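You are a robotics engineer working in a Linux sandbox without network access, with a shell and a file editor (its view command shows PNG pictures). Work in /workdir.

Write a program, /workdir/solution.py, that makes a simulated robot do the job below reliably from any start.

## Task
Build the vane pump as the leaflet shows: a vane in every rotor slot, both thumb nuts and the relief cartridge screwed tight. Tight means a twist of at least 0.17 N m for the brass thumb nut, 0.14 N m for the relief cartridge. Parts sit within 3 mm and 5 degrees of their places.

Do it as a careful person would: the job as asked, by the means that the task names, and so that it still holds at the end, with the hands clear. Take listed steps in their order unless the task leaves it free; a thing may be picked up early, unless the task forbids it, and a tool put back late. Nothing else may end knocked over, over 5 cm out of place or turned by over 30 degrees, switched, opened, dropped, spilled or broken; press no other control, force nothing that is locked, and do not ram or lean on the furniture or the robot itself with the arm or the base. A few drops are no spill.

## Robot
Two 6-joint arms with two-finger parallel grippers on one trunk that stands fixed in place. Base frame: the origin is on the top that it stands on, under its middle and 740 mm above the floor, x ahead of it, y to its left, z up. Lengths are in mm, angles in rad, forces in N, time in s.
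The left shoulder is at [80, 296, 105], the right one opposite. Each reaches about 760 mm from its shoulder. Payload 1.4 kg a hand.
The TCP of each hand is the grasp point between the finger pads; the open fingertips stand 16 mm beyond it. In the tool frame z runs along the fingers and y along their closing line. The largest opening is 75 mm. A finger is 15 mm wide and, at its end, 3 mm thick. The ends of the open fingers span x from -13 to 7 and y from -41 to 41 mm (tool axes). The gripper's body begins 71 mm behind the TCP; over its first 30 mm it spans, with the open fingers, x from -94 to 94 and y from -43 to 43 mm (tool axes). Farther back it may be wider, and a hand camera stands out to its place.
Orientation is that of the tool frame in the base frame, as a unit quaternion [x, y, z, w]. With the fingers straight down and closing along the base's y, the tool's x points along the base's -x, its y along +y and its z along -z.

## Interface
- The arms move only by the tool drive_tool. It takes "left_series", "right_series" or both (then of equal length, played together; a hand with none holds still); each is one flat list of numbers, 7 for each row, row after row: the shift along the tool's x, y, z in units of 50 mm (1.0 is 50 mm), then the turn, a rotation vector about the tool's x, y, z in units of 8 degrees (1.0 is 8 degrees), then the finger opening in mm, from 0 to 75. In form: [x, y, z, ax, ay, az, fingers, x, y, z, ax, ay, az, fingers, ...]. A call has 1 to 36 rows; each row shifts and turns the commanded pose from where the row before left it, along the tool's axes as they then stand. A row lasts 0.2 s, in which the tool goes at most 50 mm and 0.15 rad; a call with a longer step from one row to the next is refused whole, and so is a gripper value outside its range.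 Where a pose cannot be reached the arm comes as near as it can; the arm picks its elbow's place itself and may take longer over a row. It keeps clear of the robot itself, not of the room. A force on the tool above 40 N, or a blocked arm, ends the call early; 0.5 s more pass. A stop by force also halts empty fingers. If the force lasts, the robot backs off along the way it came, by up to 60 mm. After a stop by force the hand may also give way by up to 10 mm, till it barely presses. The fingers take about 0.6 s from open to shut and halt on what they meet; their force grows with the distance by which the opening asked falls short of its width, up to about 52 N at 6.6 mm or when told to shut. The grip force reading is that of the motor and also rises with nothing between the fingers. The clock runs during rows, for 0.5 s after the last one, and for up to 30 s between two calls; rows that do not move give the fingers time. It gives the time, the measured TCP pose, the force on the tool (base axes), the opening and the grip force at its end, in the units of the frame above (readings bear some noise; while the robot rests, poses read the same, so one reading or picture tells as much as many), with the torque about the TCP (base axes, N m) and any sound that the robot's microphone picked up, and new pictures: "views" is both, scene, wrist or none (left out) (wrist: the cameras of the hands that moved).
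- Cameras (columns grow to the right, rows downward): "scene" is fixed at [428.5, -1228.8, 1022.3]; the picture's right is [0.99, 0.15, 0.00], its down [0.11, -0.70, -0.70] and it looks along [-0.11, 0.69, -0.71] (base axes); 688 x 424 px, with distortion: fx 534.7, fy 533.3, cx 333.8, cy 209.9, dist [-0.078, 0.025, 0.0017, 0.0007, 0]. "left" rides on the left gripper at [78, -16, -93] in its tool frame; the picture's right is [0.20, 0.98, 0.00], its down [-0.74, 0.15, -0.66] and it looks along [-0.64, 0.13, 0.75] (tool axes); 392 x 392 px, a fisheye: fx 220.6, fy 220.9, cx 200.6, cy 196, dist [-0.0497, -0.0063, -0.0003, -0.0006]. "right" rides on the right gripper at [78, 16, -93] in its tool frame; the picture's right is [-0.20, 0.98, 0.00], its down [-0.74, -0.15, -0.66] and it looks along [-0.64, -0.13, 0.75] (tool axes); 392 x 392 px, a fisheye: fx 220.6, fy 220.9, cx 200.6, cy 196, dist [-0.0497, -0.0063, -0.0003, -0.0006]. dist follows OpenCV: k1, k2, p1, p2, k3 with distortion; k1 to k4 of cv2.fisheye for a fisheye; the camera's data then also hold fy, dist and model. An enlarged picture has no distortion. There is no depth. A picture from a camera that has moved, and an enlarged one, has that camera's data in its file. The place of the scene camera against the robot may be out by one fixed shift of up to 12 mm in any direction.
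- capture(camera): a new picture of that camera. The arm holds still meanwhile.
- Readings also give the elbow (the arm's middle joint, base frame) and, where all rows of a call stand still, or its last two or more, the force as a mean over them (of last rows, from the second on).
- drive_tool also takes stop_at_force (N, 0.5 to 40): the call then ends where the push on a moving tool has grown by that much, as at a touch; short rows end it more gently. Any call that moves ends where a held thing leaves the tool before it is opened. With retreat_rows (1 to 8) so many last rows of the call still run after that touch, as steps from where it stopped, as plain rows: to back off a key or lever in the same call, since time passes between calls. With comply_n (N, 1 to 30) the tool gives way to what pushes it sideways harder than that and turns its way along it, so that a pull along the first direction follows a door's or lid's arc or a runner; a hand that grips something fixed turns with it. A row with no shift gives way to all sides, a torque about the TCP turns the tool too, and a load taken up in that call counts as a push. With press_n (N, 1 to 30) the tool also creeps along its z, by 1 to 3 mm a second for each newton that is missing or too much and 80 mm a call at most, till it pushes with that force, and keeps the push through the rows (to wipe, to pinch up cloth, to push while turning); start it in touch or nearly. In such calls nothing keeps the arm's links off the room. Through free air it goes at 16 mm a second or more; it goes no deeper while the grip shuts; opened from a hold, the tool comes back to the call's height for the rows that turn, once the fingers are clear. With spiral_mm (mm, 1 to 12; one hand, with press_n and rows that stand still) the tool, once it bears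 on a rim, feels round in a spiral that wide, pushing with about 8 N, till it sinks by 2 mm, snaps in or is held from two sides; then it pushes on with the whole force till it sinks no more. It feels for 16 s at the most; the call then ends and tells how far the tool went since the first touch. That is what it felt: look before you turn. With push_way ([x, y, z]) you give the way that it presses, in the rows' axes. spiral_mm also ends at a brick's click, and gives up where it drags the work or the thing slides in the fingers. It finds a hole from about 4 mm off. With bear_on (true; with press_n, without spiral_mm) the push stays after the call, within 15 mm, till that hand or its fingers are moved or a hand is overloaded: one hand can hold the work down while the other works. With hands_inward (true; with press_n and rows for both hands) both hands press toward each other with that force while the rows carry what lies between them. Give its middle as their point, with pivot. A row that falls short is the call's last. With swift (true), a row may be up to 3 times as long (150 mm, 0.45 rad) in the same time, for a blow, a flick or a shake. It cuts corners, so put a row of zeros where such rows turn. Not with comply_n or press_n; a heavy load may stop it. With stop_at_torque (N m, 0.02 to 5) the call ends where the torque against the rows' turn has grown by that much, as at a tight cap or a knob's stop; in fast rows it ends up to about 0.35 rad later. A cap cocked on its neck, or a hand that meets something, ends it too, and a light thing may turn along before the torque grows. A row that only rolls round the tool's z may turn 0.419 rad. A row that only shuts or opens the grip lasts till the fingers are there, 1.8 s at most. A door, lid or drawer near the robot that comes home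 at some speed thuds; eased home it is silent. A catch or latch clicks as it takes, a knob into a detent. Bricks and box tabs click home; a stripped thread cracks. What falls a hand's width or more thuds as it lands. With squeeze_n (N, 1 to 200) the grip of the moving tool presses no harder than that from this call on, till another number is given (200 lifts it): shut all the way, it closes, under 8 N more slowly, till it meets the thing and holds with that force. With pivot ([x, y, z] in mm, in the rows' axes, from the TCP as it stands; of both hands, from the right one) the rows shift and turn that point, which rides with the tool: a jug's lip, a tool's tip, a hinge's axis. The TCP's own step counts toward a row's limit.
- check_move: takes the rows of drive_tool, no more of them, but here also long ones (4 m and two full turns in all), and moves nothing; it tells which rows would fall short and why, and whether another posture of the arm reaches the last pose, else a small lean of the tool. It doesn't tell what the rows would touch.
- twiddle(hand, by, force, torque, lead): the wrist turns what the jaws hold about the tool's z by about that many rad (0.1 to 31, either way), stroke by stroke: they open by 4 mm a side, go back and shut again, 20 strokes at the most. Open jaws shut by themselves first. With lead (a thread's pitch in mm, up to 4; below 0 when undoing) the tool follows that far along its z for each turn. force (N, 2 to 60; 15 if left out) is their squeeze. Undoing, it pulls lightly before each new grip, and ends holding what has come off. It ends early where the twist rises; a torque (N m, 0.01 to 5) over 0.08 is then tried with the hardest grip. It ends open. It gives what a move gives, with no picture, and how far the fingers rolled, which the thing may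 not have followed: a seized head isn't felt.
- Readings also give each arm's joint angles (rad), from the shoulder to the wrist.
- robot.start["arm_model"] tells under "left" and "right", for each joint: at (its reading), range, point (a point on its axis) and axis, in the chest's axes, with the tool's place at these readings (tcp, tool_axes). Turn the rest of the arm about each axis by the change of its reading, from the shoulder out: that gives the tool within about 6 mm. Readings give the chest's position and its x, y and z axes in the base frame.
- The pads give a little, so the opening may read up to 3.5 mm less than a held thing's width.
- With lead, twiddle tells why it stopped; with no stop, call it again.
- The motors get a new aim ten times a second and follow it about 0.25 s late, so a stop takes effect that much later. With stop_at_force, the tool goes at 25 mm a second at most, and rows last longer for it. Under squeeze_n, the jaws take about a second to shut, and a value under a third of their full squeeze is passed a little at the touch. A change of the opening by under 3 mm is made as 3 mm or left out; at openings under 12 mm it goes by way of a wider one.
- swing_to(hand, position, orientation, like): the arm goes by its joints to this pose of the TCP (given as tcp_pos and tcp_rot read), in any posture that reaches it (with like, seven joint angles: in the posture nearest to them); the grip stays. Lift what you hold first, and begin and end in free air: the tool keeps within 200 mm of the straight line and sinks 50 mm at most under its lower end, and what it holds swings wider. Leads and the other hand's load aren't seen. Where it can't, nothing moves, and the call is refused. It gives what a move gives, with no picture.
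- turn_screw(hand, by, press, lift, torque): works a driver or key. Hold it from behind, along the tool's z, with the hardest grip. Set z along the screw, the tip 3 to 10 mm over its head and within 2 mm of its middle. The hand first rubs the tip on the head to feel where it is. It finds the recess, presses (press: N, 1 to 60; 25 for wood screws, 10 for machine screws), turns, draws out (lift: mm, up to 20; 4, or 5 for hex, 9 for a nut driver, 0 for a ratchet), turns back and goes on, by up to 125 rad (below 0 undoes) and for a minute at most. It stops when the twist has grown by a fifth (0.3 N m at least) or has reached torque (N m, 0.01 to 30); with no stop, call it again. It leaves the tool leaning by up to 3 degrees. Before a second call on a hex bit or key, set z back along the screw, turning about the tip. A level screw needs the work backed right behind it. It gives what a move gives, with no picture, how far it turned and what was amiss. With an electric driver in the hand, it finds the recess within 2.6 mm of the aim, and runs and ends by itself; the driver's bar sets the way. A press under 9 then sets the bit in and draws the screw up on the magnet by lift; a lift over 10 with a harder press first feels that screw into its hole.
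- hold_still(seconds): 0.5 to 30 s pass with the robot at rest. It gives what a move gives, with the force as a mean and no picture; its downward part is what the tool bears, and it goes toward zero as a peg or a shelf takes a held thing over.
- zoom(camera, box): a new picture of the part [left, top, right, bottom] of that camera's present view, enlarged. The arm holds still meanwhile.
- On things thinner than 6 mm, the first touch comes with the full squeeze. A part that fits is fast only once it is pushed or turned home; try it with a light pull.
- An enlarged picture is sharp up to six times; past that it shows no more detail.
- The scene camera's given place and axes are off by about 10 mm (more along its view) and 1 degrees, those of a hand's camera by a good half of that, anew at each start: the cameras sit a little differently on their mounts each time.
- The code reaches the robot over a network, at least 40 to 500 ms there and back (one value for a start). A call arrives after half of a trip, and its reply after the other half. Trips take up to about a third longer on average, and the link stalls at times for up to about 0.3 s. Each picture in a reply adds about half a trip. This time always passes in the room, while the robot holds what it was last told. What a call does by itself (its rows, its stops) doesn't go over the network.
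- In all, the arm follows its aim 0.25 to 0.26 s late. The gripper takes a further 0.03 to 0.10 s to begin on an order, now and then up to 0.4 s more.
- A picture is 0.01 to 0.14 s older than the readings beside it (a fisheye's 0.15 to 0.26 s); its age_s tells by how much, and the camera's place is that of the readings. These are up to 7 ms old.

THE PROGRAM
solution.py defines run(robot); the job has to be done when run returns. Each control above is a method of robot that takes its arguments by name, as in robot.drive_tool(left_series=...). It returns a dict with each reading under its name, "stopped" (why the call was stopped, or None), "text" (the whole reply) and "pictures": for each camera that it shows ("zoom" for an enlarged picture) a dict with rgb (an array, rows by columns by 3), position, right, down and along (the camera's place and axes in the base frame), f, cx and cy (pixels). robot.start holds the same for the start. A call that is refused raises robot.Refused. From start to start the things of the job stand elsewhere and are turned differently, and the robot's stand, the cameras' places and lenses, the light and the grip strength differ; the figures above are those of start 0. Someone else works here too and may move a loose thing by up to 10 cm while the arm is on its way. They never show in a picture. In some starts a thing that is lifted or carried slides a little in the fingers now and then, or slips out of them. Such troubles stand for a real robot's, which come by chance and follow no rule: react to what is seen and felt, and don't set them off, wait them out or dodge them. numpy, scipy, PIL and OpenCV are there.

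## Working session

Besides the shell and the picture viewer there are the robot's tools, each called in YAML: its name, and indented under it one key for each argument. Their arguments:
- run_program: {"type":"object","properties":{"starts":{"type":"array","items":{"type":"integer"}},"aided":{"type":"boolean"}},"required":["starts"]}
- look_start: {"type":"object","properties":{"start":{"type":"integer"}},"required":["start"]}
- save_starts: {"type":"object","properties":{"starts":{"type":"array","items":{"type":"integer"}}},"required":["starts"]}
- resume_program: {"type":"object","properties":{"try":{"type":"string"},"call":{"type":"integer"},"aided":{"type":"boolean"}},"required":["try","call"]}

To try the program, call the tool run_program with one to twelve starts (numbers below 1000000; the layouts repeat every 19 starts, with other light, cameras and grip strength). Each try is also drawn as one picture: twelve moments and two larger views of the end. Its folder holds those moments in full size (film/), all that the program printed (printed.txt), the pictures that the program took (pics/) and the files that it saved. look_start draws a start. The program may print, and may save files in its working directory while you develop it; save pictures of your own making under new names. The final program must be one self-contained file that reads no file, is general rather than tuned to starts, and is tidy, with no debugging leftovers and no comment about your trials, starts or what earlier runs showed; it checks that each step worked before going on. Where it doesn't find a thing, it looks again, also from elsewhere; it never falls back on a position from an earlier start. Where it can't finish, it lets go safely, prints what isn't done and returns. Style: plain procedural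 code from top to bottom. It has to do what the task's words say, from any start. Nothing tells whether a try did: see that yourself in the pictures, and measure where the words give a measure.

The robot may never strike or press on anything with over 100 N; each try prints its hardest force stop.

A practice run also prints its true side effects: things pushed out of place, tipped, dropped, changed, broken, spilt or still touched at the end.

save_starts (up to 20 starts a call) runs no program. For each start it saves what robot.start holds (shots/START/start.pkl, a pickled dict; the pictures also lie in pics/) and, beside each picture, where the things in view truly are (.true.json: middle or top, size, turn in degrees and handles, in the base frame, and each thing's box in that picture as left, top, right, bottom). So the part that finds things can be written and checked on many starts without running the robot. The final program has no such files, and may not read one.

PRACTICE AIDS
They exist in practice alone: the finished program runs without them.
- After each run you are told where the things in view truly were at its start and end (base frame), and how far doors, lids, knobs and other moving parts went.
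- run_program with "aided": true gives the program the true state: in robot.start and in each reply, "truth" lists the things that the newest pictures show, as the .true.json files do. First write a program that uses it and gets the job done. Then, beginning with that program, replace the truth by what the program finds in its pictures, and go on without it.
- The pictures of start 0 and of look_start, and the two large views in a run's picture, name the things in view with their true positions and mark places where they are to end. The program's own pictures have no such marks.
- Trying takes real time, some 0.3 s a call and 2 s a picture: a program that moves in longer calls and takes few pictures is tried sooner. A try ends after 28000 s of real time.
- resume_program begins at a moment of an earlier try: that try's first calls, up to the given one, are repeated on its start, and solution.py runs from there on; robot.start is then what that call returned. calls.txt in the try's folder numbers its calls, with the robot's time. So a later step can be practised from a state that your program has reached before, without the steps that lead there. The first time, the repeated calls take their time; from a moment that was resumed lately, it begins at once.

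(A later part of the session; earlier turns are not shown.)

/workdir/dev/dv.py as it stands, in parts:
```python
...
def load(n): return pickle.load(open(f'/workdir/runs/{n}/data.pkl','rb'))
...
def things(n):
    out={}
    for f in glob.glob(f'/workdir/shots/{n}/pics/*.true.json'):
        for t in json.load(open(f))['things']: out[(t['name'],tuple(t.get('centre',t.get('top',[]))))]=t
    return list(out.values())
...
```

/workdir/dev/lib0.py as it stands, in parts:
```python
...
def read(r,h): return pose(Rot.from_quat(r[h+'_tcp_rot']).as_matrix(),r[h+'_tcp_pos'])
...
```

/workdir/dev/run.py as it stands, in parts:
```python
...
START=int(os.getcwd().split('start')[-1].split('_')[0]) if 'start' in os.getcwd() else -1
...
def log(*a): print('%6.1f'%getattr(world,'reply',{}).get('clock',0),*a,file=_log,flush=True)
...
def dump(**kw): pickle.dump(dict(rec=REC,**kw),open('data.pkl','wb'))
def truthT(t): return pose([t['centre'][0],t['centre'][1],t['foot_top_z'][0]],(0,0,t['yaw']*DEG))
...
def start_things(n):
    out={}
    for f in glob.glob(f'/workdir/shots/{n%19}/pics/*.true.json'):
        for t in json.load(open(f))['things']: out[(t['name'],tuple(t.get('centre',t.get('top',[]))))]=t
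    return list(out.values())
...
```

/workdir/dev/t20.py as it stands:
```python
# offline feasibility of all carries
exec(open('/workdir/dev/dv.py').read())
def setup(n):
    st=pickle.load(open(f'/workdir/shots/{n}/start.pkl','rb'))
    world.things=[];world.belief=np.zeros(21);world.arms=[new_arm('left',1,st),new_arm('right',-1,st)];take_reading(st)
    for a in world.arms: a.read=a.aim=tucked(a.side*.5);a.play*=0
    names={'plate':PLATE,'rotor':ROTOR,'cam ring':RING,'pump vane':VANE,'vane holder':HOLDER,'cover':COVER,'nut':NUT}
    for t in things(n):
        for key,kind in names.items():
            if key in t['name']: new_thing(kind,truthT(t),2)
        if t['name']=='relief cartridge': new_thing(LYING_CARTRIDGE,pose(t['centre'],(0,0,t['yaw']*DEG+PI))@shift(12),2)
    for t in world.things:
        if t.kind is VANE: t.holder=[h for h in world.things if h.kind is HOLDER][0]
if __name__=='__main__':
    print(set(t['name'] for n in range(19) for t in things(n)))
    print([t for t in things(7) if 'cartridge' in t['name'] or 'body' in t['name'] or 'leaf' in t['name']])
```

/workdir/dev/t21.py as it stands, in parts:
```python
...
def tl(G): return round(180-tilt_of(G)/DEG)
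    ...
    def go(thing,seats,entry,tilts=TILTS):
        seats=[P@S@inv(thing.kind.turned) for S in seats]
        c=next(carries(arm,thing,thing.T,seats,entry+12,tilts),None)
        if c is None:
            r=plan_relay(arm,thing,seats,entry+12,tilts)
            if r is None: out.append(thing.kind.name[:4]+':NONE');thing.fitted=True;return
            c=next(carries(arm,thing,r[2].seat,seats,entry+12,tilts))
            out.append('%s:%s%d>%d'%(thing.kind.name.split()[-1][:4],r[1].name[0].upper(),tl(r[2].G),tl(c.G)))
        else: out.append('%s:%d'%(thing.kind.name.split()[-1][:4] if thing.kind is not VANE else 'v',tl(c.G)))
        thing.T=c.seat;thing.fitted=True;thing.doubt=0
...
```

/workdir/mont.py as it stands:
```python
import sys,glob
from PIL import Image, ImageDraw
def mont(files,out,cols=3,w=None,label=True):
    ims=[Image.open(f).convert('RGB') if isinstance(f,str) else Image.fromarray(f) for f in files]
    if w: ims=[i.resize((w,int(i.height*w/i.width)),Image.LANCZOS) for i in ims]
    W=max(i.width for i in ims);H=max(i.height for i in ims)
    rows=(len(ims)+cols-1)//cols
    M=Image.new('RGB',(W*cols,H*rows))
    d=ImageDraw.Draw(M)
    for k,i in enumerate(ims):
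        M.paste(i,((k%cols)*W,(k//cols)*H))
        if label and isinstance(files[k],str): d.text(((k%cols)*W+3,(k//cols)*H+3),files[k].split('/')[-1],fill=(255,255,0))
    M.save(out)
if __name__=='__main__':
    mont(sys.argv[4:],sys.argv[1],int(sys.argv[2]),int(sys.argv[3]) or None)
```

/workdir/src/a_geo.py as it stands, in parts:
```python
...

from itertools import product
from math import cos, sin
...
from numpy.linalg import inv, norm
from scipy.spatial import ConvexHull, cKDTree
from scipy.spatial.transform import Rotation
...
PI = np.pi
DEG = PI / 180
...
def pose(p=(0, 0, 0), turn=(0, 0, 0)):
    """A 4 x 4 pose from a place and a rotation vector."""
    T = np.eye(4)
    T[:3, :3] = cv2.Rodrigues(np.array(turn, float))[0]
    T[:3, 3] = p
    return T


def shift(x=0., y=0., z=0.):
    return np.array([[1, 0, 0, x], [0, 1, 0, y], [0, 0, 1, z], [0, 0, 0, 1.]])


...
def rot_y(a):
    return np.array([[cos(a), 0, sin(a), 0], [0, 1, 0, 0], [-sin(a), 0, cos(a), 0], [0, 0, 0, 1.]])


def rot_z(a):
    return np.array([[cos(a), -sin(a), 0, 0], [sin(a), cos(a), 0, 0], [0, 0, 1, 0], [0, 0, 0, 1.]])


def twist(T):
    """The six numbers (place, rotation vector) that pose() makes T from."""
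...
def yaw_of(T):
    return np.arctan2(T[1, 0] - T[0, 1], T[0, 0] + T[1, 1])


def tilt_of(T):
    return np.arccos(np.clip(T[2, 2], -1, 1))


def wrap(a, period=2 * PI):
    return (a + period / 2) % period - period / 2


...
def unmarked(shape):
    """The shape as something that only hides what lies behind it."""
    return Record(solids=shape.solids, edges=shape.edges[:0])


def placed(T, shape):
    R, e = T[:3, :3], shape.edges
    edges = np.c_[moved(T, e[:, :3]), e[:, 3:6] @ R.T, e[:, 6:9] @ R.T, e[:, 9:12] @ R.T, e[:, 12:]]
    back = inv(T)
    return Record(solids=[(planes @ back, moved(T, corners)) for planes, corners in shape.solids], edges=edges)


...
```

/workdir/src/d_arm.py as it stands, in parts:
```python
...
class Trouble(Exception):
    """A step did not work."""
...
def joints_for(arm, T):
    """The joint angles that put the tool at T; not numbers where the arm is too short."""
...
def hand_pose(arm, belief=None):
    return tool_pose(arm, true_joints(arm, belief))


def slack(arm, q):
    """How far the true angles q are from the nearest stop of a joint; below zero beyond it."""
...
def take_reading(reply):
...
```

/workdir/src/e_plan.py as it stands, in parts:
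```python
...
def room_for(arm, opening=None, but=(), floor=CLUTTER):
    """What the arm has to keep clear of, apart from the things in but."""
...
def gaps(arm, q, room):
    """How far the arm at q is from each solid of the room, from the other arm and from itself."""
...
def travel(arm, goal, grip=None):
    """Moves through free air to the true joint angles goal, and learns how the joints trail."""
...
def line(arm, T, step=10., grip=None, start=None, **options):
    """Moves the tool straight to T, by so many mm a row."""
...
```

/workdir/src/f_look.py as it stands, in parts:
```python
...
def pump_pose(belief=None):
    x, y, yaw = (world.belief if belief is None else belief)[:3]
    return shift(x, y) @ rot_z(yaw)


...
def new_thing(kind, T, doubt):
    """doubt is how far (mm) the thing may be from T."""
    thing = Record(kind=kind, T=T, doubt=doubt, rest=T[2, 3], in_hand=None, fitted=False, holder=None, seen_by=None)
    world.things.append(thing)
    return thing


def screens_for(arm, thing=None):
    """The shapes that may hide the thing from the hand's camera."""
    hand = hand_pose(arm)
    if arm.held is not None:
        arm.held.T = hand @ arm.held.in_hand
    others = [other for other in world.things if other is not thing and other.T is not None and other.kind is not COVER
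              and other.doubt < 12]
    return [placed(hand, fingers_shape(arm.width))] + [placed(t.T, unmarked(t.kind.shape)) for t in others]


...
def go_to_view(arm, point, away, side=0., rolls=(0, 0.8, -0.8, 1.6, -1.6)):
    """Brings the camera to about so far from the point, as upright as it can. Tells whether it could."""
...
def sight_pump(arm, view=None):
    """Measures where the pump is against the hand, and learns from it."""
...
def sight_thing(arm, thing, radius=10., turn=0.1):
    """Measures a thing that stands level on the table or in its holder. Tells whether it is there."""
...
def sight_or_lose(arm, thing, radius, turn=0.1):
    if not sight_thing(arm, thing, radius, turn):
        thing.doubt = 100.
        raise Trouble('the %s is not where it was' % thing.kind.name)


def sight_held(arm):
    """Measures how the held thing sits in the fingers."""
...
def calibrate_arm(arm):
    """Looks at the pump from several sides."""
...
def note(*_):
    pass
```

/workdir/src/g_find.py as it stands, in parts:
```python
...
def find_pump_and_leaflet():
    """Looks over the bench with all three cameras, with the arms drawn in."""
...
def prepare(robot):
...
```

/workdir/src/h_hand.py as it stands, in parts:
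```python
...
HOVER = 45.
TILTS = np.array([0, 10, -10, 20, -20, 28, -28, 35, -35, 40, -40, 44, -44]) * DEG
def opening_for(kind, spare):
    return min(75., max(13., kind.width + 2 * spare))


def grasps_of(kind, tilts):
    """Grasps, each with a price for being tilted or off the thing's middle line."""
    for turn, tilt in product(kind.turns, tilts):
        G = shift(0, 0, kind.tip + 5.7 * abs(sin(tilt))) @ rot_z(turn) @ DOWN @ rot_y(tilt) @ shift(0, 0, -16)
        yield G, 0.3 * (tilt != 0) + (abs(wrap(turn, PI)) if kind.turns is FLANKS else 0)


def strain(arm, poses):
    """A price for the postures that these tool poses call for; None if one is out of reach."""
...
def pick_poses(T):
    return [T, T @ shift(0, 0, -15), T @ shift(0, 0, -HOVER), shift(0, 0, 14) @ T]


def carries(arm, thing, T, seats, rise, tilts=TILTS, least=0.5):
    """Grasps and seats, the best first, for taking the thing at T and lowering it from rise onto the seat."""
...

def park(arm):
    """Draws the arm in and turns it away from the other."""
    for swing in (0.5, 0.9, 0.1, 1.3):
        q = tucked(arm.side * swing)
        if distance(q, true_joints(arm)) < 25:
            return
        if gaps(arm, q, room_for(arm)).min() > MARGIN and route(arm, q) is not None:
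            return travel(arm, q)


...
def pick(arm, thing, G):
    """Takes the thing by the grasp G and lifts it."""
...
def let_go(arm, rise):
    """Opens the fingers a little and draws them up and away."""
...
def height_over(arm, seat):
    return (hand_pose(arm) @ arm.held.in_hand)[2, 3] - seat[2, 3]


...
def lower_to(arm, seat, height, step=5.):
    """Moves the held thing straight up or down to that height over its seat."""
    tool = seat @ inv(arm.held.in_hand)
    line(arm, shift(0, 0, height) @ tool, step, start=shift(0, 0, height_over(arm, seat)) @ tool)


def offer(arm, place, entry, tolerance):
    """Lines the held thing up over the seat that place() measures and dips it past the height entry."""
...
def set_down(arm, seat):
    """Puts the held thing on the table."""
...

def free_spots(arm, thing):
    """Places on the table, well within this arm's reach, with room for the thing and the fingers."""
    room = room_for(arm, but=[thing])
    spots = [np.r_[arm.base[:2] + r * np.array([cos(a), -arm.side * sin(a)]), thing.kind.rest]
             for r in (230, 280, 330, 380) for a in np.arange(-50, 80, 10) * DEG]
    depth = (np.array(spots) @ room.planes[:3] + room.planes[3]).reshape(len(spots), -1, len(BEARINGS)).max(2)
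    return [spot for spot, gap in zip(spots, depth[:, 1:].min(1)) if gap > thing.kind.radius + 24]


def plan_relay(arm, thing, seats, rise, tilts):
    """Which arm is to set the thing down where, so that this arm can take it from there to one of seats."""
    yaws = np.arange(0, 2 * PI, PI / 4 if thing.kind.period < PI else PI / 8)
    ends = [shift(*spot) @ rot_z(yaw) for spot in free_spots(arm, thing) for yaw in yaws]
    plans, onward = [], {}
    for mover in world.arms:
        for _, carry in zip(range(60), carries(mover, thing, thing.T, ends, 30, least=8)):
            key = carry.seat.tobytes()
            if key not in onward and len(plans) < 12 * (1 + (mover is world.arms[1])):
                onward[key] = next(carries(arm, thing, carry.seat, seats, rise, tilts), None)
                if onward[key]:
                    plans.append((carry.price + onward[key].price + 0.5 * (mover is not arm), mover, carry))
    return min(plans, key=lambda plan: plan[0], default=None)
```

```bash
cd /workdir; sed -i 's/t.holder=\[h for h in world.things if h.kind is HOLDER\]\[0\]/t.holder=([h for h in world.things if h.kind is HOLDER]+[None])[0]/' dev/t20.py; python - <<'E'
exec(open('/workdir/dev/dv.py').read())
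for n in range(19):
    if n!=14:
        from collections import Counter
        c=Counter(t['name'] for t in things(n));print(n,{k:v for k,v in c.items() if v!={'pump vane':8,'brass thumb nut':2}.get(k,1)},len(c))
E
python dev/t21.py 2>&1 | tail -30
```

```text
0 {} 8
1 {} 8
2 {} 8
3 {} 8
4 {} 8
5 {} 8
6 {'pump vane': 2, 'brass thumb nut': 1, 'leaflet': 2} 9
7 {} 8
8 {} 8
9 {} 8
10 {} 8
11 {} 8
12 {} 8
13 {'brass thumb nut': 1} 9
15 {} 8
16 {} 8
17 {} 8
18 {} 8
0 plat:0 roto:0 ring:0 v:0 v:0 v:10 v:10 v:0 v:10 v:10 v:20 cove:NONE nut:R20>0 nut:0 cart:44 5s
1 plat:20 roto:0 ring:20 vane:R20>0 v:10 v:0 v:0 v:0 v:0 v:0 v:0 cove:L0>0 nut:0 nut:0 reli:NONE 9s
2 plat:0 roto:0 ring:0 v:0 v:0 v:0 v:0 v:0 v:0 v:0 v:0 cove:28 nut:R28>0 nut:0 cart:35 5s
3 plat:0 roto:0 ring:0 v:0 v:10 v:10 v:20 v:10 v:10 v:20 v:20 cove:10 nut:0 nut:R40>0 reli:NONE 6s
4 plat:0 roto:0 ring:0 v:0 v:0 v:0 v:0 v:0 v:0 v:0 v:0 cove:L0>0 nut:0 nut:0 cart:44 7s
5 plat:0 roto:0 ring:0 v:0 v:0 v:0 v:0 v:0 v:0 v:0 v:0 cove:28 nut:R28>0 nut:R28>0 cart:44 6s
7 plat:0 roto:0 ring:0 v:0 v:0 v:0 v:0 v:0 v:0 v:0 v:0 cove:0 nut:R20>0 nut:0 reli:NONE 4s
Traceback (most recent call last):
  File "/workdir/dev/t21.py", line 22, in <module>
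    go(part(ROTOR)[0],[shift(0,0,PLATE_TOP)@rot_z(a*PI/2) for a in range(4)],SHAFT_TOP-PLATE_TOP)
       ~~~~~~~~~~~^^^
IndexError: list index out of range
```

```bash
cd /workdir; python - <<'E'
exec(open('/workdir/dev/dv.py').read())
al=set(t['name'] for n in range(19) for t in things(n))
for n in range(19):
    if n!=14:
        have=set(t['name'] for t in things(n));print(n,sorted(al-have))
print(things(8))
E
cat shots/8/pics/000_scene.true.json | head -c 600; ls shots/8/pics
```

```text
0 ['cartridge holder', 'vane holder']
1 ['cartridge holder', 'leaflet']
2 ['cartridge holder', 'leaflet']
3 ['cartridge holder', 'vane holder']
4 ['cartridge holder', 'leaflet']
5 ['cartridge holder', 'leaflet']
6 ['cartridge holder']
7 ['cartridge holder', 'leaflet']
8 ['leaflet', 'slotted rotor']
9 ['leaflet', 'vane holder']
10 ['cartridge holder', 'leaflet']
11 ['leaflet', 'vane holder']
12 ['cartridge holder', 'leaflet']
13 ['leaflet']
15 ['cartridge holder', 'leaflet']
16 ['leaflet', 'vane holder']
17 ['cartridge holder', 'leaflet']
18 ['cartridge holder', 'vane holder']
[{'name': 'bronze port plate', 'centre': [241.0, -266.0, 4.0], 'size': [100.0, 60.0, 8.0], 'yaw': -114.0, 'tilt': 0, 'foot_top_z': [0.0, 8.0]}, {'name': 'cam ring', 'centre': [422.0, -19.0, 12.0], 'size': [100.0, 60.0, 24.0], 'yaw': 36.0, 'tilt': 0, 'foot_top_z': [0.0, 24.0], 'box': [-11, 119, 36, 185]}, {'name': 'pump vane', 'centre': [433.0, -247.0, 16.0], 'size': [11.0, 4.0, 24.0], 'yaw': 53.0, 'tilt': 0, 'foot_top_z': [4.0, 28.0]}, {'name': 'pump vane', 'centre': [465.0, -271.0, 16.0], 'size': [11.0, 4.0, 24.0], 'yaw': 53.0, 'tilt': 0, 'foot_top_z': [4.0, 28.0]}, {'name': 'pump vane', 'centre': [497.0, -295.0, 16.0], 'size': [11.0, 4.0, 24.0], 'yaw': 53.0, 'tilt': 0, 'foot_top_z': [4.0, 28.0]}, {'name': 'pump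 vane', 'centre': [529.0, -319.0, 16.0], 'size': [11.0, 4.0, 24.0], 'yaw': 53.0, 'tilt': 0, 'foot_top_z': [4.0, 28.0]}, {'name': 'pump vane', 'centre': [457.0, -215.0, 16.0], 'size': [11.0, 4.0, 24.0], 'yaw': 53.0, 'tilt': 0, 'foot_top_z': [4.0, 28.0], 'box': [-29, 158, -26, 165]}, {'name': 'pump vane', 'centre': [489.0, -239.0, 16.0], 'size': [11.0, 4.0, 24.0], 'yaw': 53.0, 'tilt': 0, 'foot_top_z': [4.0, 28.0], 'box': [-30, 168, -26, 175]}, {'name': 'pump vane', 'centre': [521.0, -263.0, 16.0], 'size': [11.0, 4.0, 24.0], 'yaw': 53.0, 'tilt': 0, 'foot_top_z': [4.0, 28.0], 'box': [-30, 177, -27, 184]}, {'name': 'pump vane', 'centre': [553.0, -287.0, 16.0], 'size': [11.0, 4.0, 24.0], 'yaw': 53.0, 'tilt': 0, 'foot_top_z': [4.0, 28.0], 'box': [-30, 185, -27, 192]}, {'name': 'clear pump cover', 'centre': [201.0, 19.0, 6.0], 'size': [100.0, 60.0, 12.0], 'yaw': 25.0, 'tilt': 0, 'foot_top_z': [0.0, 12.0], 'box': [-7, -4, 64, 77]}, {'name': 'brass thumb nut', 'centre': [316.0, -455.0, 7.0], 'size': [25.0, 25.0, 13.0], 'yaw': -163.0, 'tilt': 0, 'foot_top_z': [0.0, 13.0]}, {'name': 'brass thumb nut', 'centre': [402.0, -300.0, 7.0], 'size': [25.0, 25.0, 13.0], 'yaw': -160.0, 'tilt': 0, 'foot_top_z': [0.0, 13.0]}, {'name': 'relief cartridge', 'centre': [706.0, -328.0, 13.0], 'size': [26.0, 26.0, 42.0], 'yaw': -133.0, 'tilt': 90, 'foot_top_z': [0.0, 26.0], 'box': [-21, 214, -11, 228]}, {'name': 'vane holder', 'centre': [493.0, -267.0, 6.0], 'size': [160.0, 70.0, 12.0], 'yaw': -37.0, 'tilt': 0, 'foot_top_z': [0.0, 12.0], 'box': [-30, 146, -19, 193]}, {'name': 'cartridge holder', 'centre': [629.0, -325.0, 9.0], 'size': [50.0, 50.0, 18.0], 'yaw': -45.0, 'tilt': 0, 'foot_top_z': [0.0, 18.0], 'box': [-29, 192, -18, 213]}]
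{"time_s": 0.0, "things": [{"name": "bronze port plate", "centre": [241.0, -266.0, 4.0], "size": [100.0, 60.0, 8.0], "yaw": -114.0, "tilt": 0, "foot_top_z": [0.0, 8.0], "box": [276, 263, 303, 289]}, {"name": "cam ring", "centre": [422.0, -19.0, 12.0], "size": [100.0, 60.0, 24.0], "yaw": 36.0, "tilt": 0, "foot_top_z": [0.0, 24.0], "box": [351, 214, 358, 230]}, {"name": "pump vane", "centre": [433.0, -247.0, 16.0], "size": [11.0, 4.0, 24.0], "yaw": 53.0, "tilt": 0, "foot_top_z": [4.0, 28.0], "box": [366, 267, 371, 275]}, {"name": "pump vane", "centre": [465.0, -271.0, 16.0], "size": [11.0, 4.0, 000_left.json
000_left.png
000_left.true.json
000_right.json
000_right.png
000_right.true.json
000_scene.json
000_scene.png
000_scene.true.json
```

```bash
cd /workdir; sed -i 's/    go(part(ROTOR)\[0\],/    if part(ROTOR): go(part(ROTOR)[0],/' dev/t21.py; cat >> dev/t21.py <<'E'
    if len(sys.argv)>1:
        th=[t for t in world.things if t.kind is LYING_CARTRIDGE][0];k=th.kind
        seats=[P@shift(PORT_X,0,PORT_TOP-5)@rot_z(a*PI/8)@inv(k.turned) for a in range(16)]
        room=room_for(arm,34,[th],0)
        for G,_ in grasps_of(k,TILTS[7:]):
            if (k.turned[:3,2]@G[:3,2])>0: continue
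            s=''
            for seat in seats:
                if strain(arm,[seat@G,shift(0,0,17)@seat@G]) is None: s+='  . '
                else: s+='%3d '%min(gaps(arm,joints_for(arm,seat@G),room).min(),99)
            print(tl(G),'cam %s'%('up  ' if G[2,0]>0 else 'down'),s)
            s=''
            for a in range(16):
                T=shift(*arm.base[:2])@shift(280,0,13)@rot_z(a*PI/8)
                world.things,kp=[],world.things;r0=room_for(arm,40,[th],0);world.things=kp
                if strain(arm,pick_poses(T@G)) is None: s+='  . '
                else: s+='%3d '%min(gaps(arm,joints_for(arm,T@G),r0).min(),99)
            print('   pick    ',s)
E
python dev/t21.py 1 7 11; python dev/t21.py 8 9 10 12 13 15 16 17 18 2>&1 | grep plat
```

```text
1 plat:20 roto:0 ring:20 vane:R20>0 v:10 v:0 v:0 v:0 v:0 v:0 v:0 cove:L0>0 nut:0 nut:0 reli:NONE 14s
35 cam up     .   .  -9   7  18  19  22  23  23  23   .   .   .   .   .   . 
   pick       .   .   .   5   5   5   5   .   .   .   5   5   5   5   .   . 
40 cam up     .   . -10   6  18  19  22  23  23  23   .   .   .   .   .   . 
   pick       .   .   .   .   5   5   5   .   .   .   5   5   5   .   .   . 
44 cam up     .   . -11   5  16  19  22  24  24  24   .   .   .   .   .   . 
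   pick       .   .   .   .   4   4   4   .   .   .   4   4   4   .   .   . 
35 cam down   .   .  -9   7   .   .   .   .  19  20   .   .   .   .   .   . 
   pick       .   .   .   .   6   6   6   6   6   6   6   6   6   .   .   . 
40 cam down   .   . -10   6   .   .   .   .  21  22   .   .   .   .   .   . 
   pick       .   .   .   .   .   6   6   6   6   6   6   6   .   .   .   . 
44 cam down   .   . -11   5   .   .   .   .  22  22   .   .   .   .   .   . 
   pick       .   .   .   .   .   6   6   6   6   6   6   6   .   .   .   . 
7 plat:0 roto:0 ring:0 v:0 v:0 v:0 v:0 v:0 v:0 v:0 v:0 cove:0 nut:R20>0 nut:0 reli:NONE 5s
35 cam up   -28 -12  -9   7  18  19  20   .   .   .   .   .   .   .   . -12 
   pick       .   .   .   5   5   5   5   .   .   .   5   5   5   5   .   . 
40 cam up   -25 -11 -10   6  17  19  22   .   .   .   .   .   .   .   . -11 
   pick       .   .   .   .   5   5   5   .   .   .   5   5   5   .   .   . 
44 cam up   -26 -10 -11   5  16  19  21   .   .   .   .   .   .   .   .  -9 
   pick       .   .   .   .   4   4   4   .   .   .   4   4   4   .   .   . 
35 cam down -42   .   .   .   .  18  18   .   .   .   .   .   .   .   . -33 
   pick       .   .   .   .   6   6   6   6   6   6   6   6   6   .   .   . 
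40 cam down -42   .   .   .   .  19  22   .   .   .   .   .   .   .   . -28 
   pick       .   .   .   .   .   6   6   6   6   6   6   6   .   .   .   . 
44 cam down -36   .   .   .   .  19  22   .   .   .   .   .   .   .   . -24 
   pick       .   .   .   .   .   6   6   6   6   6   6   6   .   .   .   . 
11 plat:0 roto:0 ring:0 v:0 v:0 v:0 v:0 v:0 v:0 v:0 v:0 cove:20 nut:0 nut:R0>0 cart:R35>44 9s
35 cam up     . -12  -9   7  18  19  22  23  23   .   .   .   .   .   .   . 
   pick       .   .   .   5   5   5   5   .   .   .   5   5   5   5   .   . 
40 cam up     . -11 -10   6  18  19  22  23  23   .   .   .   .   .   .   . 
   pick       .   .   .   .   5   5   5   .   .   .   5   5   5   .   .   . 
44 cam up     .  -9 -11   5  16  19  22  24  24   .   .   .   .   .   .   . 
   pick       .   .   .   .   4   4   4   .   .   .   4   4   4   .   .   . 
35 cam down   . -33  -9   .   .   .   .  20  19   .   .   .   .   .   .   . 
   pick       .   .   .   .   6   6   6   6   6   6   6   6   6   .   .   . 
40 cam down   . -28 -10   .   .   .   .  22  21   .   .   .   .   .   .   . 
   pick       .   .   .   .   .   6   6   6   6   6   6   6   .   .   .   . 
44 cam down   . -24 -11   .   .   .   .  22  22   .   .   .   .   .   .   . 
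   pick       .   .   .   .   .   6   6   6   6   6   6   6   .   .   .   . 
8 plat:0 ring:10 v:0 v:0 v:0 v:10 v:0 v:0 v:10 v:20 cove:0 nut:0 nut:0 reli:NONE 2s
9 plat:10 roto:0 ring:0 v:10 v:28 vane:R28>0 vane:R10>0 v:0 v:10 v:0 v:0 cove:L0>0 nut:0 nut:0 cart:35 9s
10 plat:0 roto:0 ring:0 v:10 v:0 v:0 v:0 v:0 v:0 v:0 v:0 cove:35 nut:0 nut:0 cart:44 2s
12 plat:0 roto:0 ring:0 v:0 v:0 v:0 v:10 v:0 v:0 v:0 v:10 cove:0 nut:0 nut:R35>0 cart:35 4s
13 plat:0 roto:28 ring:10 v:0 v:0 v:0 v:0 v:0 v:0 v:0 v:10 cove:0 nut:R20>0 reli:NONE 7s
15 plat:0 roto:0 ring:0 v:0 v:0 v:0 v:28 v:0 v:10 v:0 v:20 cove:L0>0 nut:0 nut:R35>0 reli:NONE 12s
16 plat:0 roto:0 ring:0 v:0 v:0 v:0 vane:R10>0 v:0 v:0 v:0 vane:R0>0 cove:NONE nut:0 nut:R0>0 cart:L0>35 15s
17 plat:0 roto:0 ring:35 v:0 v:0 v:0 v:0 v:0 v:0 v:0 v:0 cove:0 nut:0 nut:R20>0 cart:R20>35 5s
18 plat:0 roto:0 ring:0 v:0 v:0 v:0 v:10 v:0 v:0 v:10 v:10 cove:10 nut:0 nut:0 reli:NONE 4s
```

```bash
cd /workdir; python - <<'E'
s=open('src/h_hand.py').read()
i=s.index('def grasps_of');j=s.index('def park')
s=s[:i]+'''def grasps_of(kind, tilts=TILTS):
    """Grasps, each with a price for being tilted or off the thing's middle line."""
    return [Record(G=shift(0, 0, kind.tip + 5.7 * abs(sin(tilt))) @ rot_z(turn) @ DOWN @ rot_y(tilt) @ shift(0, 0, -16),
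                   price=0.3 * (tilt != 0) + (abs(wrap(turn, PI)) if kind.turns is FLANKS else 0), seat=None)
            for turn, tilt in product(kind.turns, tilts)]


def strain(arm, poses):
    """A price for the postures that these tool poses call for; None if one is out of reach."""
    price = 0
    for T in poses:
        q = joints_for(arm, T) if T[2, 2] < -0.5 else [np.nan]
        spare = slack(arm, q)
        if spare < 0.012:
            return None
        price = max(price, 0.1 * abs(q[5]) + 6 * max(0, 0.06 - spare) + max(0, 0.7 - q[2]) + 2 * (PI - tilt_of(T)))
    return price


def cheapest(arm, options, room, least):
    """Yields those options in which the arm clears the table, and all else by least, the cheapest first."""
    priced = [(strain(arm, option.poses), option) for option in options]
    for price, option in sorted(((p + option.price, option) for p, option in priced if p is not None), key=lambda o: o[0]):
        spare = np.min([gaps(arm, joints_for(arm, T), room) for T in option.poses], axis=0)
        if spare[0] > 0.3 and spare[1:].min() > least:
            yield Record(price=price, G=option.G, seat=option.seat)


def takes(arm, thing, T, grasps):
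    """Yields the grasps by which the arm can take the thing when it is at T."""
    room = room_for(arm, opening_for(thing.kind, 7), [thing, thing.holder], 0)
    return cheapest(arm, [Record(**vars(g), poses=[T @ g.G, T @ g.G @ shift(0, 0, -15), T @ g.G @ shift(0, 0, -HOVER),
                                                    shift(0, 0, 14) @ T @ g.G]) for g in grasps], room, 3)


def puts(arm, thing, seats, rise, grasps, least=0.5):
    """Yields the grasps and seats for which the arm can lower the thing from rise onto the seat."""
    room = room_for(arm, opening_for(thing.kind, 4), [thing], 0)
    heights = [shift(0, 0, h) for h in np.linspace(thing.kind.drop, rise, 3)]
    return cheapest(arm, [Record(G=g.G, price=g.price, seat=seat, poses=[H @ seat @ g.G for H in heights])
                          for g, seat in product(grasps, seats)], room, least)


'''+s[j:]
i=s.index('def free_spots')
s=s[:i]+'''def free_spots(arm, thing):
    """Places on the table, well within this arm's reach, with room for the thing and the fingers."""
    room = room_for(arm, but=[thing])
    spots = [np.r_[arm.base[:2] + r * np.array([cos(a), -arm.side * sin(a)]), thing.kind.rest]
             for r in (300, 260, 340, 220, 380, 420) for a in np.arange(80, -50, -10) * DEG]
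    depth = (np.array(spots) @ room.planes[:3] + room.planes[3]).reshape(len(spots), -1, len(BEARINGS)).max(2)
    return [spot for spot, gap in zip(spots, depth[:, 1:].min(1)) if gap > thing.kind.radius + 22]


def plan_relay(arm, thing, onward):
    """Which arm is to set the thing down where, so that this arm can take it by one of the grasps onward."""
    yaws = np.arange(0, 2 * PI, PI / 4 if thing.kind.period < PI else PI / 8)
    plans = []
    for mover in world.arms:
        grasps, found = list(islice(takes(mover, thing, thing.T, grasps_of(thing.kind)), 8)), len(plans)
        for spot in free_spots(arm, thing) if grasps else ():
            for put in islice(puts(mover, thing, [shift(*spot) @ rot_z(yaw) for yaw in yaws], 30, grasps, 8), 24):
                take = next(takes(arm, thing, put.seat, onward), None)
                if take:
                    plans.append((put.price + take.price + 0.6 * (mover is not arm), mover, put))
            if len(plans) > found + 20:
                break
    return min(plans, key=lambda plan: plan[0], default=None)


def onward_grasps(arm, thing, seats, rise, tilts):
    """The grasps by which the arm can bring the thing onto one of seats, each with its best seat."""
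    best = [next(puts(arm, thing, seats, rise, [grasp]), None) for grasp in grasps_of(thing.kind, tilts)]
    return [put for put in best if put]
'''
open('src/h_hand.py','w').write(s)
s=open('src/a_geo.py').read().replace('from itertools import product','from itertools import islice, product');open('src/a_geo.py','w').write(s)
s=open('dev/t21.py').read()
s=s[:s.index("    if len(sys.argv)>1:")]
i=s.index("        c=next(carries(");j=s.index("        else: out.append")
s=s[:i]+'''        onward=onward_grasps(arm,thing,seats,entry+12,tilts)
        c=next(takes(arm,thing,thing.T,onward),None)
        if c is None:
            r=plan_relay(arm,thing,onward)
            if r is None: out.append(thing.kind.name[:4]+':NONE%s'%thing.T[:2,3]);thing.fitted=True;return
            c=next(takes(arm,thing,r[2].seat,onward))
            out.append('%s:%s%d>%d'%(thing.kind.name.split()[-1][:4],r[1].name[0].upper(),tl(r[2].G),tl(c.G)))
'''+s[j:]
open('dev/t21.py','w').write(s)
E
python dev/t21.py 2>&1 | tail -20
```

```text
0 plat:0 roto:0 ring:0 v:0 v:0 v:10 v:10 v:0 v:10 v:10 v:20 cove:NONE[147. 201.] nut:R20>0 nut:0 cart:44 9s
1 plat:20 roto:0 ring:20 vane:R20>0 v:10 v:0 v:0 v:0 v:0 v:0 v:0 cove:L0>0 nut:0 nut:0 cart:R0>40 9s
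2 plat:0 roto:0 ring:0 v:0 v:0 v:0 v:0 v:0 v:0 v:0 v:0 cove:28 nut:R28>0 nut:0 cart:35 5s
3 plat:0 roto:0 ring:0 v:0 v:10 v:10 v:20 v:10 v:10 v:20 v:20 cove:10 nut:0 nut:R40>0 cart:R20>35 6s
4 plat:0 roto:0 ring:0 v:0 v:0 v:0 v:0 v:0 v:0 v:0 v:0 cove:L0>0 nut:0 nut:0 cart:44 5s
5 plat:0 roto:0 ring:0 v:0 v:0 v:0 v:0 v:0 v:0 v:0 v:0 cove:28 nut:R28>0 nut:R28>0 cart:44 6s
7 plat:0 roto:0 ring:0 v:0 v:0 v:0 v:0 v:0 v:0 v:0 v:0 cove:0 nut:R20>0 nut:0 reli:NONE[ 658.21 -490.26] 5s
8 plat:0 ring:10 v:0 v:0 v:0 v:10 v:0 v:0 v:10 v:20 cove:0 nut:0 nut:0 reli:NONE[ 714.18 -319.22] 4s
9 plat:10 roto:0 ring:0 v:10 v:28 vane:R28>0 vane:R10>0 v:0 v:10 v:0 v:0 cove:L0>0 nut:0 nut:0 cart:35 6s
10 plat:0 roto:0 ring:0 v:10 v:0 v:0 v:0 v:0 v:0 v:0 v:0 cove:35 nut:0 nut:0 cart:44 5s
11 plat:0 roto:0 ring:0 v:0 v:0 v:0 v:0 v:0 v:0 v:0 v:0 cove:20 nut:0 nut:R0>0 cart:R35>44 9s
12 plat:0 roto:0 ring:0 v:0 v:0 v:0 v:10 v:0 v:0 v:0 v:10 cove:0 nut:0 nut:R35>0 cart:35 6s
13 plat:0 roto:28 ring:10 v:0 v:0 v:0 v:0 v:0 v:0 v:0 v:10 cove:0 nut:R20>0 cart:R44>35 7s
15 plat:0 roto:0 ring:0 v:0 v:0 v:0 v:28 v:0 v:10 v:0 v:20 cove:L0>0 nut:0 nut:R35>0 cart:R0>40 10s
16 plat:0 roto:0 ring:0 v:0 v:0 v:0 vane:R10>0 v:0 v:0 v:0 vane:R0>0 cove:NONE[758. 373.] nut:0 nut:R0>0 cart:L0>35 14s
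17 plat:0 roto:0 ring:35 v:0 v:0 v:0 v:0 v:0 v:0 v:0 v:0 cove:0 nut:0 nut:R20>0 cart:R20>35 8s
18 plat:0 roto:0 ring:0 v:0 v:0 v:0 v:10 v:0 v:0 v:10 v:10 cove:10 nut:0 nut:0 cart:R10>40 7s
```

```bash
cd /workdir; python - <<'E'
def sub(f,a,b,cnt=1):
    s=open(f).read();assert a in s,(f,a);open(f,'w').write(s.replace(a,b,cnt))
sub('src/f_look.py',"+ [placed(t.T, unmarked(t.kind.shape)) for t in others]","+ [placed(shift(0, 0, -2.5 * t.fitted) @ t.T, unmarked(t.kind.shape))\n                                                       for t in others]")
E
cat > src/i_job.py <<'E'


# ---------------------------------------------------------------- the steps of the job

CLOSE = (0.6, 1.8, 0.02, 0.014)  # how well a part is lined up: sideways, in height, in tilt and in turn


def loose(name):
    return [thing for thing in world.things if thing.kind.name == name and not thing.fitted]


def make_way(arm):
    """Parks the other arm, and lets this one learn its errors if it hasn't yet."""
    park(world.arms[arm is world.arms[0]])
    if arm.doubt > 10:
        calibrate_arm(arm)


def approach(arm, thing):
    """Makes sure where the thing is before the hand comes near it."""
    if thing.doubt + arm.doubt + 8 * (thing.seen_by not in (arm, None)) > 14:
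        go_to_view(arm, thing.T[:3, 3], 230)
        sight_or_lose(arm, thing, 25 + thing.doubt, 0.2)


def fetch(arm, thing, seats, rise, tilts=TILTS):
    """Gets the thing into this arm's hand, by a grasp that serves for one of seats, and returns that seat."""
    onward = onward_grasps(arm, thing, seats, rise, tilts)
    for _ in range(3):
        take = next(takes(arm, thing, thing.T, onward), None)
        if take:
            make_way(arm)
            approach(arm, thing)
            note('plan', thing.kind.name, 'tilt', 180 - tilt_of(take.G) / DEG, joints_for(arm, thing.T @ take.G), joints_for(arm, take.seat @ take.G))
            pick(arm, thing, take.G)
            return take.seat
        plan = plan_relay(arm, thing, onward)
        if plan is None:
            break
        _, mover, put = plan
        note('relay', thing.kind.name, mover.name, 'tilt', 180 - tilt_of(put.G) / DEG, joints_for(mover, thing.T @ put.G), put.seat[:3, 3])
        make_way(mover)
        approach(mover, thing)
        pick(mover, thing, put.G)
        set_down(mover, put.seat)
        if mover is not arm:
            park(mover)
    raise Trouble('no arm can fetch the ' + thing.kind.name)


def on_pump(arm, S):
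    """A function that measures anew the place S of the pump's frame."""
    def place():
        T = sight_pump(arm)
        return (pump_pose() if T is None else T) @ S
    return place


def on_thing(arm, thing, S):
    def place():
        sight_thing(arm, thing, 4)
        return thing.T @ S
    return place


def carry_over(arm, seat, height):
    travel(arm, joints_for(arm, shift(0, 0, height) @ seat @ inv(arm.held.in_hand)))
    sight_held(arm)


def insert(arm, place, entry, tolerance=CLOSE, tries=4):
    """Lowers the held thing from the height entry onto the seat that place() measures. Tells whether it got there."""
    depth = arm.held.kind.drop
    for _ in range(tries):
        seat = offer(arm, place, entry, tolerance)
        if height_over(arm, seat) < entry - 2.5:
            lower_to(arm, seat, depth or -1.5)
            note('lowered', twist(inv(seat) @ hand_pose(arm) @ arm.held.in_hand), world.reply[arm.name + '_contact_force'])
            if height_over(arm, seat) < depth + 2:
                return True
        lower_to(arm, seat, entry + 7)
        sight_held(arm)
    return False


def leave_fitted(arm, seat, rise):
    """Lets the held thing go and checks that it sits on its seat."""
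    thing = arm.held
    let_go(arm, rise)
    thing.T, thing.rest, thing.fitted, thing.seen_by = seat, seat[2, 3], True, None
    sight_thing(arm, thing, 3)
    note('seated', twist(inv(seat) @ thing.T))


def stack(arm, kind, height, top, turns):
    """Puts a part on the pump at that height, over studs or shaft that reach up to top."""
    thing = loose(kind.name)[0]
    seat = fetch(arm, thing, [pump_pose() @ shift(0, 0, height) @ rot_z(a) for a in turns], top - height + 12)
    S = inv(pump_pose()) @ seat
    S = shift(0, 0, height) @ rot_z(min(turns, key=lambda a: abs(wrap(a - yaw_of(S)))))
    carry_over(arm, pump_pose() @ S, top - height + 12)
    if not insert(arm, on_pump(arm, S), top - height):
        raise Trouble('the %s does not go on' % kind.name)
    leave_fitted(arm, pump_pose() @ S, 25 + (top - height) / 2)
    return thing


def fit_vane(arm, rotor, slots):
    """Puts a vane into one of the rotor's empty slots."""
    vanes = loose(VANE.name)
    in_slot = [[rot_z(k * PI / 4) @ shift(15.7) @ rot_z(a) for a in (0, PI)] for k in slots]
    onward = [onward_grasps(arm, vanes[0], [rotor.T @ S for S in both], 36, TILTS) for both in in_slot]
    best = [[next(takes(arm, vane, vane.T, grasps), None) for grasps in onward] for vane in vanes]
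    prices = np.array([[take.price if take else 99 for take in row] for row in best])
    i, j = min(zip(*linear_sum_assignment(prices)), key=lambda pair: prices[pair])
    seat = fetch(arm, vanes[i], [rotor.T @ S for S in in_slot[j]], 36)
    S = min(in_slot[j], key=lambda S: norm(rotor.T @ S - seat))
    carry_over(arm, rotor.T @ S, 36)
    if not insert(arm, on_thing(arm, rotor, S), 24, (0.55, 1.8, 0.02, 0.03)):
        raise Trouble('a vane does not go into its slot')
    leave_fitted(arm, rotor.T @ S, 25)
    slots.pop(j)
E
sed -i 's/^from scipy.spatial import/from scipy.optimize import linear_sum_assignment\nfrom scipy.spatial import/' src/a_geo.py
cat >> dev/run.py <<'E'
class Counting:
    def __init__(s,robot,n=0): s.r=robot;s.n=n;s.start=robot.start;s.Refused=robot.Refused
    def __getattr__(s,k):
        f=getattr(s.r,k)
        def g(**kw):
            s.n+=1
            return f(**kw)
        return g
ALLK={k:v for k,v in globals().items() if isinstance(v,Record) and hasattr(v,'blocks')}
class Pk(pickle.Pickler):
    def persistent_id(s,o):
        if isinstance(o,Counting): return 'robot'
        if isinstance(o,Record):
            for k,v in ALLK.items():
                if o is v: return k
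def checkpoint(name,**kw):
    with open(f'ck_{name}.pkl','wb') as f: Pk(f).dump((vars(world),world.robot.n,kw))
    log('CHECKPOINT',name,'call',world.robot.n)
def restore(robot,path):
    class Un(pickle.Unpickler):
        def persistent_load(s,k): return robot if k=='robot' else ALLK[k]
    w,robot.n,kw=Un(open('/workdir/runs/'+path,'rb')).load()
    vars(world).update(w);log('restored',robot.start['clock'],world.reply['clock'])
    return Record(**kw)
def guarded(body):
    def run(robot):
        try: body(Counting(robot))
        except Exception: log(traceback.format_exc());print(traceback.format_exc()[-500:])
        log('cpu',time.process_time());dump()
    return run
def from_truth():
    names={'plate':PLATE,'rotor':ROTOR,'cam ring':RING,'pump vane':VANE,'vane holder':HOLDER,'cover':COVER,'nut':NUT}
    for t in start_things(START):
        for key,kind in names.items():
            if key in t['name']: new_thing(kind,truthT(t),12)
        if t['name']=='relief cartridge': new_thing(LYING_CARTRIDGE,pose(t['centre'],(0,0,t['yaw']*DEG+PI))@shift(12),12)
    for t in world.things:
        if t.kind is VANE: t.holder=([h for h in world.things if h.kind is HOLDER]+[None])[0]
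        if t.kind is HOLDER: t.doubt=5
def truth_of(name): return [(t['centre'],t['yaw'],t['tilt']) for t in world.reply.get('truth',{}).get('things',[]) if name in t['name']] if isinstance(world.reply.get('truth'),dict) else [(t['centre'],t['yaw'],t['tilt']) for t in world.reply.get('truth') or [] if name in t['name']]
E
cat > solution.py <<'E'
exec(open('/workdir/dev/run.py').read())
def tw(arm,**kw):
    r=take_reading(world.robot.twiddle(hand=arm.name,**kw))
    log('twiddle',kw,{k:v for k,v in r.items() if not k.startswith(('left','right','chest','text','truth','pict'))},arm.read,hand_pose(arm)[:3,3],r[arm.name+'_ft_torque'],arm.width)
    return r
def body(robot):
    prepare(robot)
    find_pump_and_leaflet()
    arm=min(world.arms,key=lambda a:norm(a.base-world.pump.T[:3,3]))
    make_way(arm)
    world.leaflet.doubt=15
    from_truth()
    if START!=12:
        stack(arm,PLATE,BODY_TOP,STUD_TOP,(0,PI))
        rotor=stack(arm,ROTOR,PLATE_TOP,SHAFT_TOP,np.arange(4)*PI/2)
        stack(arm,RING,PLATE_TOP,STUD_TOP,(0,PI))
        checkpoint('ring',rotor=rotor)
        slots=list(range(8))
        for _ in range(2): fit_vane(arm,rotor,slots)
        stack(arm,COVER,RING_TOP,STUD_TOP,(0,PI))
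        checkpoint('cover')
        nut=loose(NUT.name)[0];turns=np.arange(12)*PI/6
        seat=fetch(arm,nut,[pump_pose()@shift(-STUD_X,0,COVER_TOP)@rot_z(a) for a in turns],20,(0,))
        S=shift(-STUD_X,0,COVER_TOP)@rot_z(yaw_of(inv(pump_pose())@seat))
        carry_over(arm,pump_pose()@S,20)
        seat=offer(arm,on_pump(arm,S),7.5,(.6,1.8,.02,.1))
        checkpoint('nut',seat=seat)
        log(arm.read,hand_pose(arm)[:3,3])
        r=tw(arm,by=6.3,force=15,torque=.25,lead=1)
        log(r['text'])
        for _ in range(3): r=tw(arm,by=15,force=15,torque=.25,lead=1)
    else:
        c=loose(CARTRIDGE.name)[0];turns=np.arange(16)*PI/8
        Ss=[shift(PORT_X,0,PORT_TOP-6)@rot_z(a)@inv(c.kind.turned) for a in turns]
        seat=fetch(arm,c,[pump_pose()@S for S in Ss],18)
        S=min(Ss,key=lambda S:norm(pump_pose()@S-seat))
        carry_over(arm,pump_pose()@S,18)
        seat=offer(arm,on_pump(arm,S),6,(.7,1.8,.02,.1))
        for _ in range(3):
            dip(arm,5);log('dip',height_over(arm,seat),world.reply[arm.name+'_contact_force'])
        checkpoint('port',seat=seat)
        let_go(arm,30)
        c.kind,c.T=CARTRIDGE,c.T@c.kind.turned;c.rest=c.T[2,3]
        sight_thing(arm,c,5)
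        log(inv(pump_pose())@c.T)
        checkpoint('stood',seat=seat)
run=guarded(body)
E
```

```text
(no output)
```

run_program:
  starts: [2,4,12]
  aided: true

```text
start 2: the program ran to its end; ended at 565 s after 254 calls; force stops 0; side effects: vane cover is still touched; vane nut is still touched; picture: runs/015_start2/film.png
truly, at the start (base frame, mm): bronze port plate middle [125.0, -64.0, 4.0], turned 153.0 degrees; cam ring middle [433.0, -156.0, 12.0], turned -148.0 degrees; slotted rotor middle [369.0, -14.0, 12.0], turned 106.0 degrees; pump vane middle [139.0, -426.0, 16.0], turned 33.0 degrees; pump vane middle [161.0, -460.0, 16.0], turned 33.0 degrees; pump vane middle [182.0, -493.0, 16.0], turned 33.0 degrees; pump vane middle [204.0, -527.0, 16.0], turned 33.0 degrees; pump vane middle [173.0, -404.0, 16.0], turned 33.0 degrees; pump vane middle [194.0, -438.0, 16.0], turned 33.0 degrees; pump vane middle [216.0, -472.0, 16.0], turned 33.0 degrees; pump vane middle [238.0, -505.0, 16.0], turned 33.0 degrees; clear pump cover middle [364.0, 178.0, 6.0], turned 66.0 degrees; brass thumb nut middle [98.0, -175.0, 7.0], turned 14.0 degrees; brass thumb nut middle [328.0, -386.0, 7.0], turned -163.0 degrees; relief cartridge middle [223.0, -640.0, 13.0], turned -35.0 degrees; vane holder middle [188.0, -466.0, 6.0], turned -57.0 degrees
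truly, at the end (base frame, mm): bronze port plate middle [295.0, -160.0, 48.0], turned -90.0 degrees; cam ring middle [294.0, -160.0, 64.0], turned -90.0 degrees; slotted rotor middle [295.0, -160.0, 64.0], turned 90.0 degrees; pump vane middle [139.0, -426.0, 16.0], turned 33.0 degrees; pump vane middle [161.0, -459.0, 16.0], turned 33.0 degrees; pump vane middle [182.0, -493.0, 16.0], turned 33.0 degrees; pump vane middle [204.0, -527.0, 16.0], turned 33.0 degrees; pump vane middle [310.0, -161.0, 64.0], turned 0.0 degrees; pump vane middle [282.0, -173.0, 64.0], turned 41.0 degrees; pump vane middle [216.0, -471.0, 16.0], turned 33.0 degrees; pump vane middle [238.0, -505.0, 16.0], turned 33.0 degrees; clear pump cover middle [295.0, -161.0, 82.0], turned 90.0 degrees; brass thumb nut middle [295.0, -120.0, 100.0], turned 114.0 degrees; brass thumb nut middle [328.0, -386.0, 7.0], turned -163.0 degrees; leaflet middle [614.0, -180.0, 133.0], turned -90.0 degrees; vane holder middle [188.0, -465.0, 6.0], turned -57.0 degrees

start 4: the program ran to its end; ended at 671 s after 299 calls; force stops 0; side effects: vane cover is still touched; picture: runs/015_start4/film.png
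truly, at the start (base frame, mm): bronze port plate middle [251.0, 63.0, 4.0], turned 125.0 degrees; cam ring middle [473.0, -144.0, 12.0], turned -141.0 degrees; slotted rotor middle [197.0, -105.0, 12.0], turned -162.0 degrees; pump vane middle [359.0, -368.0, 16.0], turned 15.0 degrees; pump vane middle [369.0, -407.0, 16.0], turned 15.0 degrees; pump vane middle [379.0, -445.0, 16.0], turned 15.0 degrees; pump vane middle [389.0, -484.0, 16.0], turned 15.0 degrees; pump vane middle [398.0, -358.0, 16.0], turned 15.0 degrees; pump vane middle [408.0, -396.0, 16.0], turned 15.0 degrees; pump vane middle [418.0, -435.0, 16.0], turned 15.0 degrees; pump vane middle [428.0, -474.0, 16.0], turned 15.0 degrees; clear pump cover middle [162.0, 194.0, 6.0], turned 7.0 degrees; brass thumb nut middle [317.0, -28.0, 7.0], turned -150.0 degrees; brass thumb nut middle [504.0, -237.0, 7.0], turned -51.0 degrees; relief cartridge middle [532.0, -473.0, 13.0], turned 45.0 degrees; vane holder middle [394.0, -421.0, 6.0], turned -75.0 degrees
truly, at the end (base frame, mm): bronze port plate middle [322.0, -187.0, 48.0], turned -45.0 degrees; cam ring middle [322.0, -188.0, 64.0], turned 135.0 degrees; slotted rotor middle [321.0, -187.0, 64.0], turned 134.0 degrees; pump vane middle [359.0, -368.0, 16.0], turned 15.0 degrees; pump vane middle [369.0, -406.0, 16.0], turned 15.0 degrees; pump vane middle [379.0, -445.0, 16.0], turned 15.0 degrees; pump vane middle [389.0, -484.0, 16.0], turned 15.0 degrees; pump vane middle [336.0, -187.0, 64.0], turned -1.0 degrees; pump vane middle [332.0, -177.0, 64.0], turned 43.0 degrees; pump vane middle [418.0, -435.0, 16.0], turned 15.0 degrees; pump vane middle [428.0, -474.0, 16.0], turned 15.0 degrees; clear pump cover middle [322.0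, -187.0, 82.0], turned 135.0 degrees; brass thumb nut middle [293.0, -159.0, 101.0], turned 58.0 degrees; brass thumb nut middle [504.0, -237.0, 7.0], turned -51.0 degrees; relief cartridge middle [532.0, -473.0, 13.0], turned 45.0 degrees; vane holder middle [394.0, -421.0, 6.0], turned -75.0 degrees

start 12: the program ran to its end; ended at 160 s after 81 calls; force stops 0; side effects: none; picture: runs/015_start12/film.png
truly, at the start (base frame, mm): bronze port plate middle [473.0, -94.0, 4.0], turned 100.0 degrees; cam ring middle [169.0, -121.0, 12.0], turned 60.0 degrees; slotted rotor middle [376.0, -18.0, 12.0], turned 77.0 degrees; pump vane middle [400.0, -399.0, 16.0], turned 64.0 degrees; pump vane middle [436.0, -416.0, 16.0], turned 64.0 degrees; pump vane middle [472.0, -434.0, 16.0], turned 64.0 degrees; pump vane middle [508.0, -451.0, 16.0], turned 64.0 degrees; pump vane middle [417.0, -363.0, 16.0], turned 64.0 degrees; pump vane middle [453.0, -380.0, 16.0], turned 64.0 degrees; pump vane middle [489.0, -398.0, 16.0], turned 64.0 degrees; pump vane middle [525.0, -415.0, 16.0], turned 64.0 degrees; clear pump cover middle [245.0, 63.0, 6.0], turned 16.0 degrees; brass thumb nut middle [259.0, -232.0, 7.0], turned 67.0 degrees; brass thumb nut middle [669.0, -220.0, 7.0], turned -84.0 degrees; relief cartridge middle [540.0, -342.0, 13.0], turned 35.0 degrees; vane holder middle [462.0, -407.0, 6.0], turned -26.0 degrees
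truly, at the end (base frame, mm): bronze port plate middle [473.0, -94.0, 4.0], turned 100.0 degrees; cam ring middle [169.0, -121.0, 12.0], turned 60.0 degrees; slotted rotor middle [376.0, -18.0, 12.0], turned 77.0 degrees; pump vane middle [400.0, -399.0, 16.0], turned 64.0 degrees; pump vane middle [436.0, -416.0, 16.0], turned 64.0 degrees; pump vane middle [472.0, -434.0, 16.0], turned 64.0 degrees; pump vane middle [508.0, -451.0, 16.0], turned 64.0 degrees; pump vane middle [417.0, -363.0, 16.0], turned 64.0 degrees; pump vane middle [453.0, -380.0, 16.0], turned 64.0 degrees; pump vane middle [489.0, -398.0, 16.0], turned 64.0 degrees; pump vane middle [525.0, -415.0, 16.0], turned 64.0 degrees; clear pump cover middle [245.0, 63.0, 6.0], turned 16.0 degrees; brass thumb nut middle [259.0, -232.0, 7.0], turned 67.0 degrees; brass thumb nut middle [669.0, -220.0, 7.0], turned -84.0 degrees; relief cartridge middle [387.0, -182.0, 44.0], turned -89.0 degrees; vane holder middle [462.0, -407.0, 6.0], turned -26.0 degrees
```

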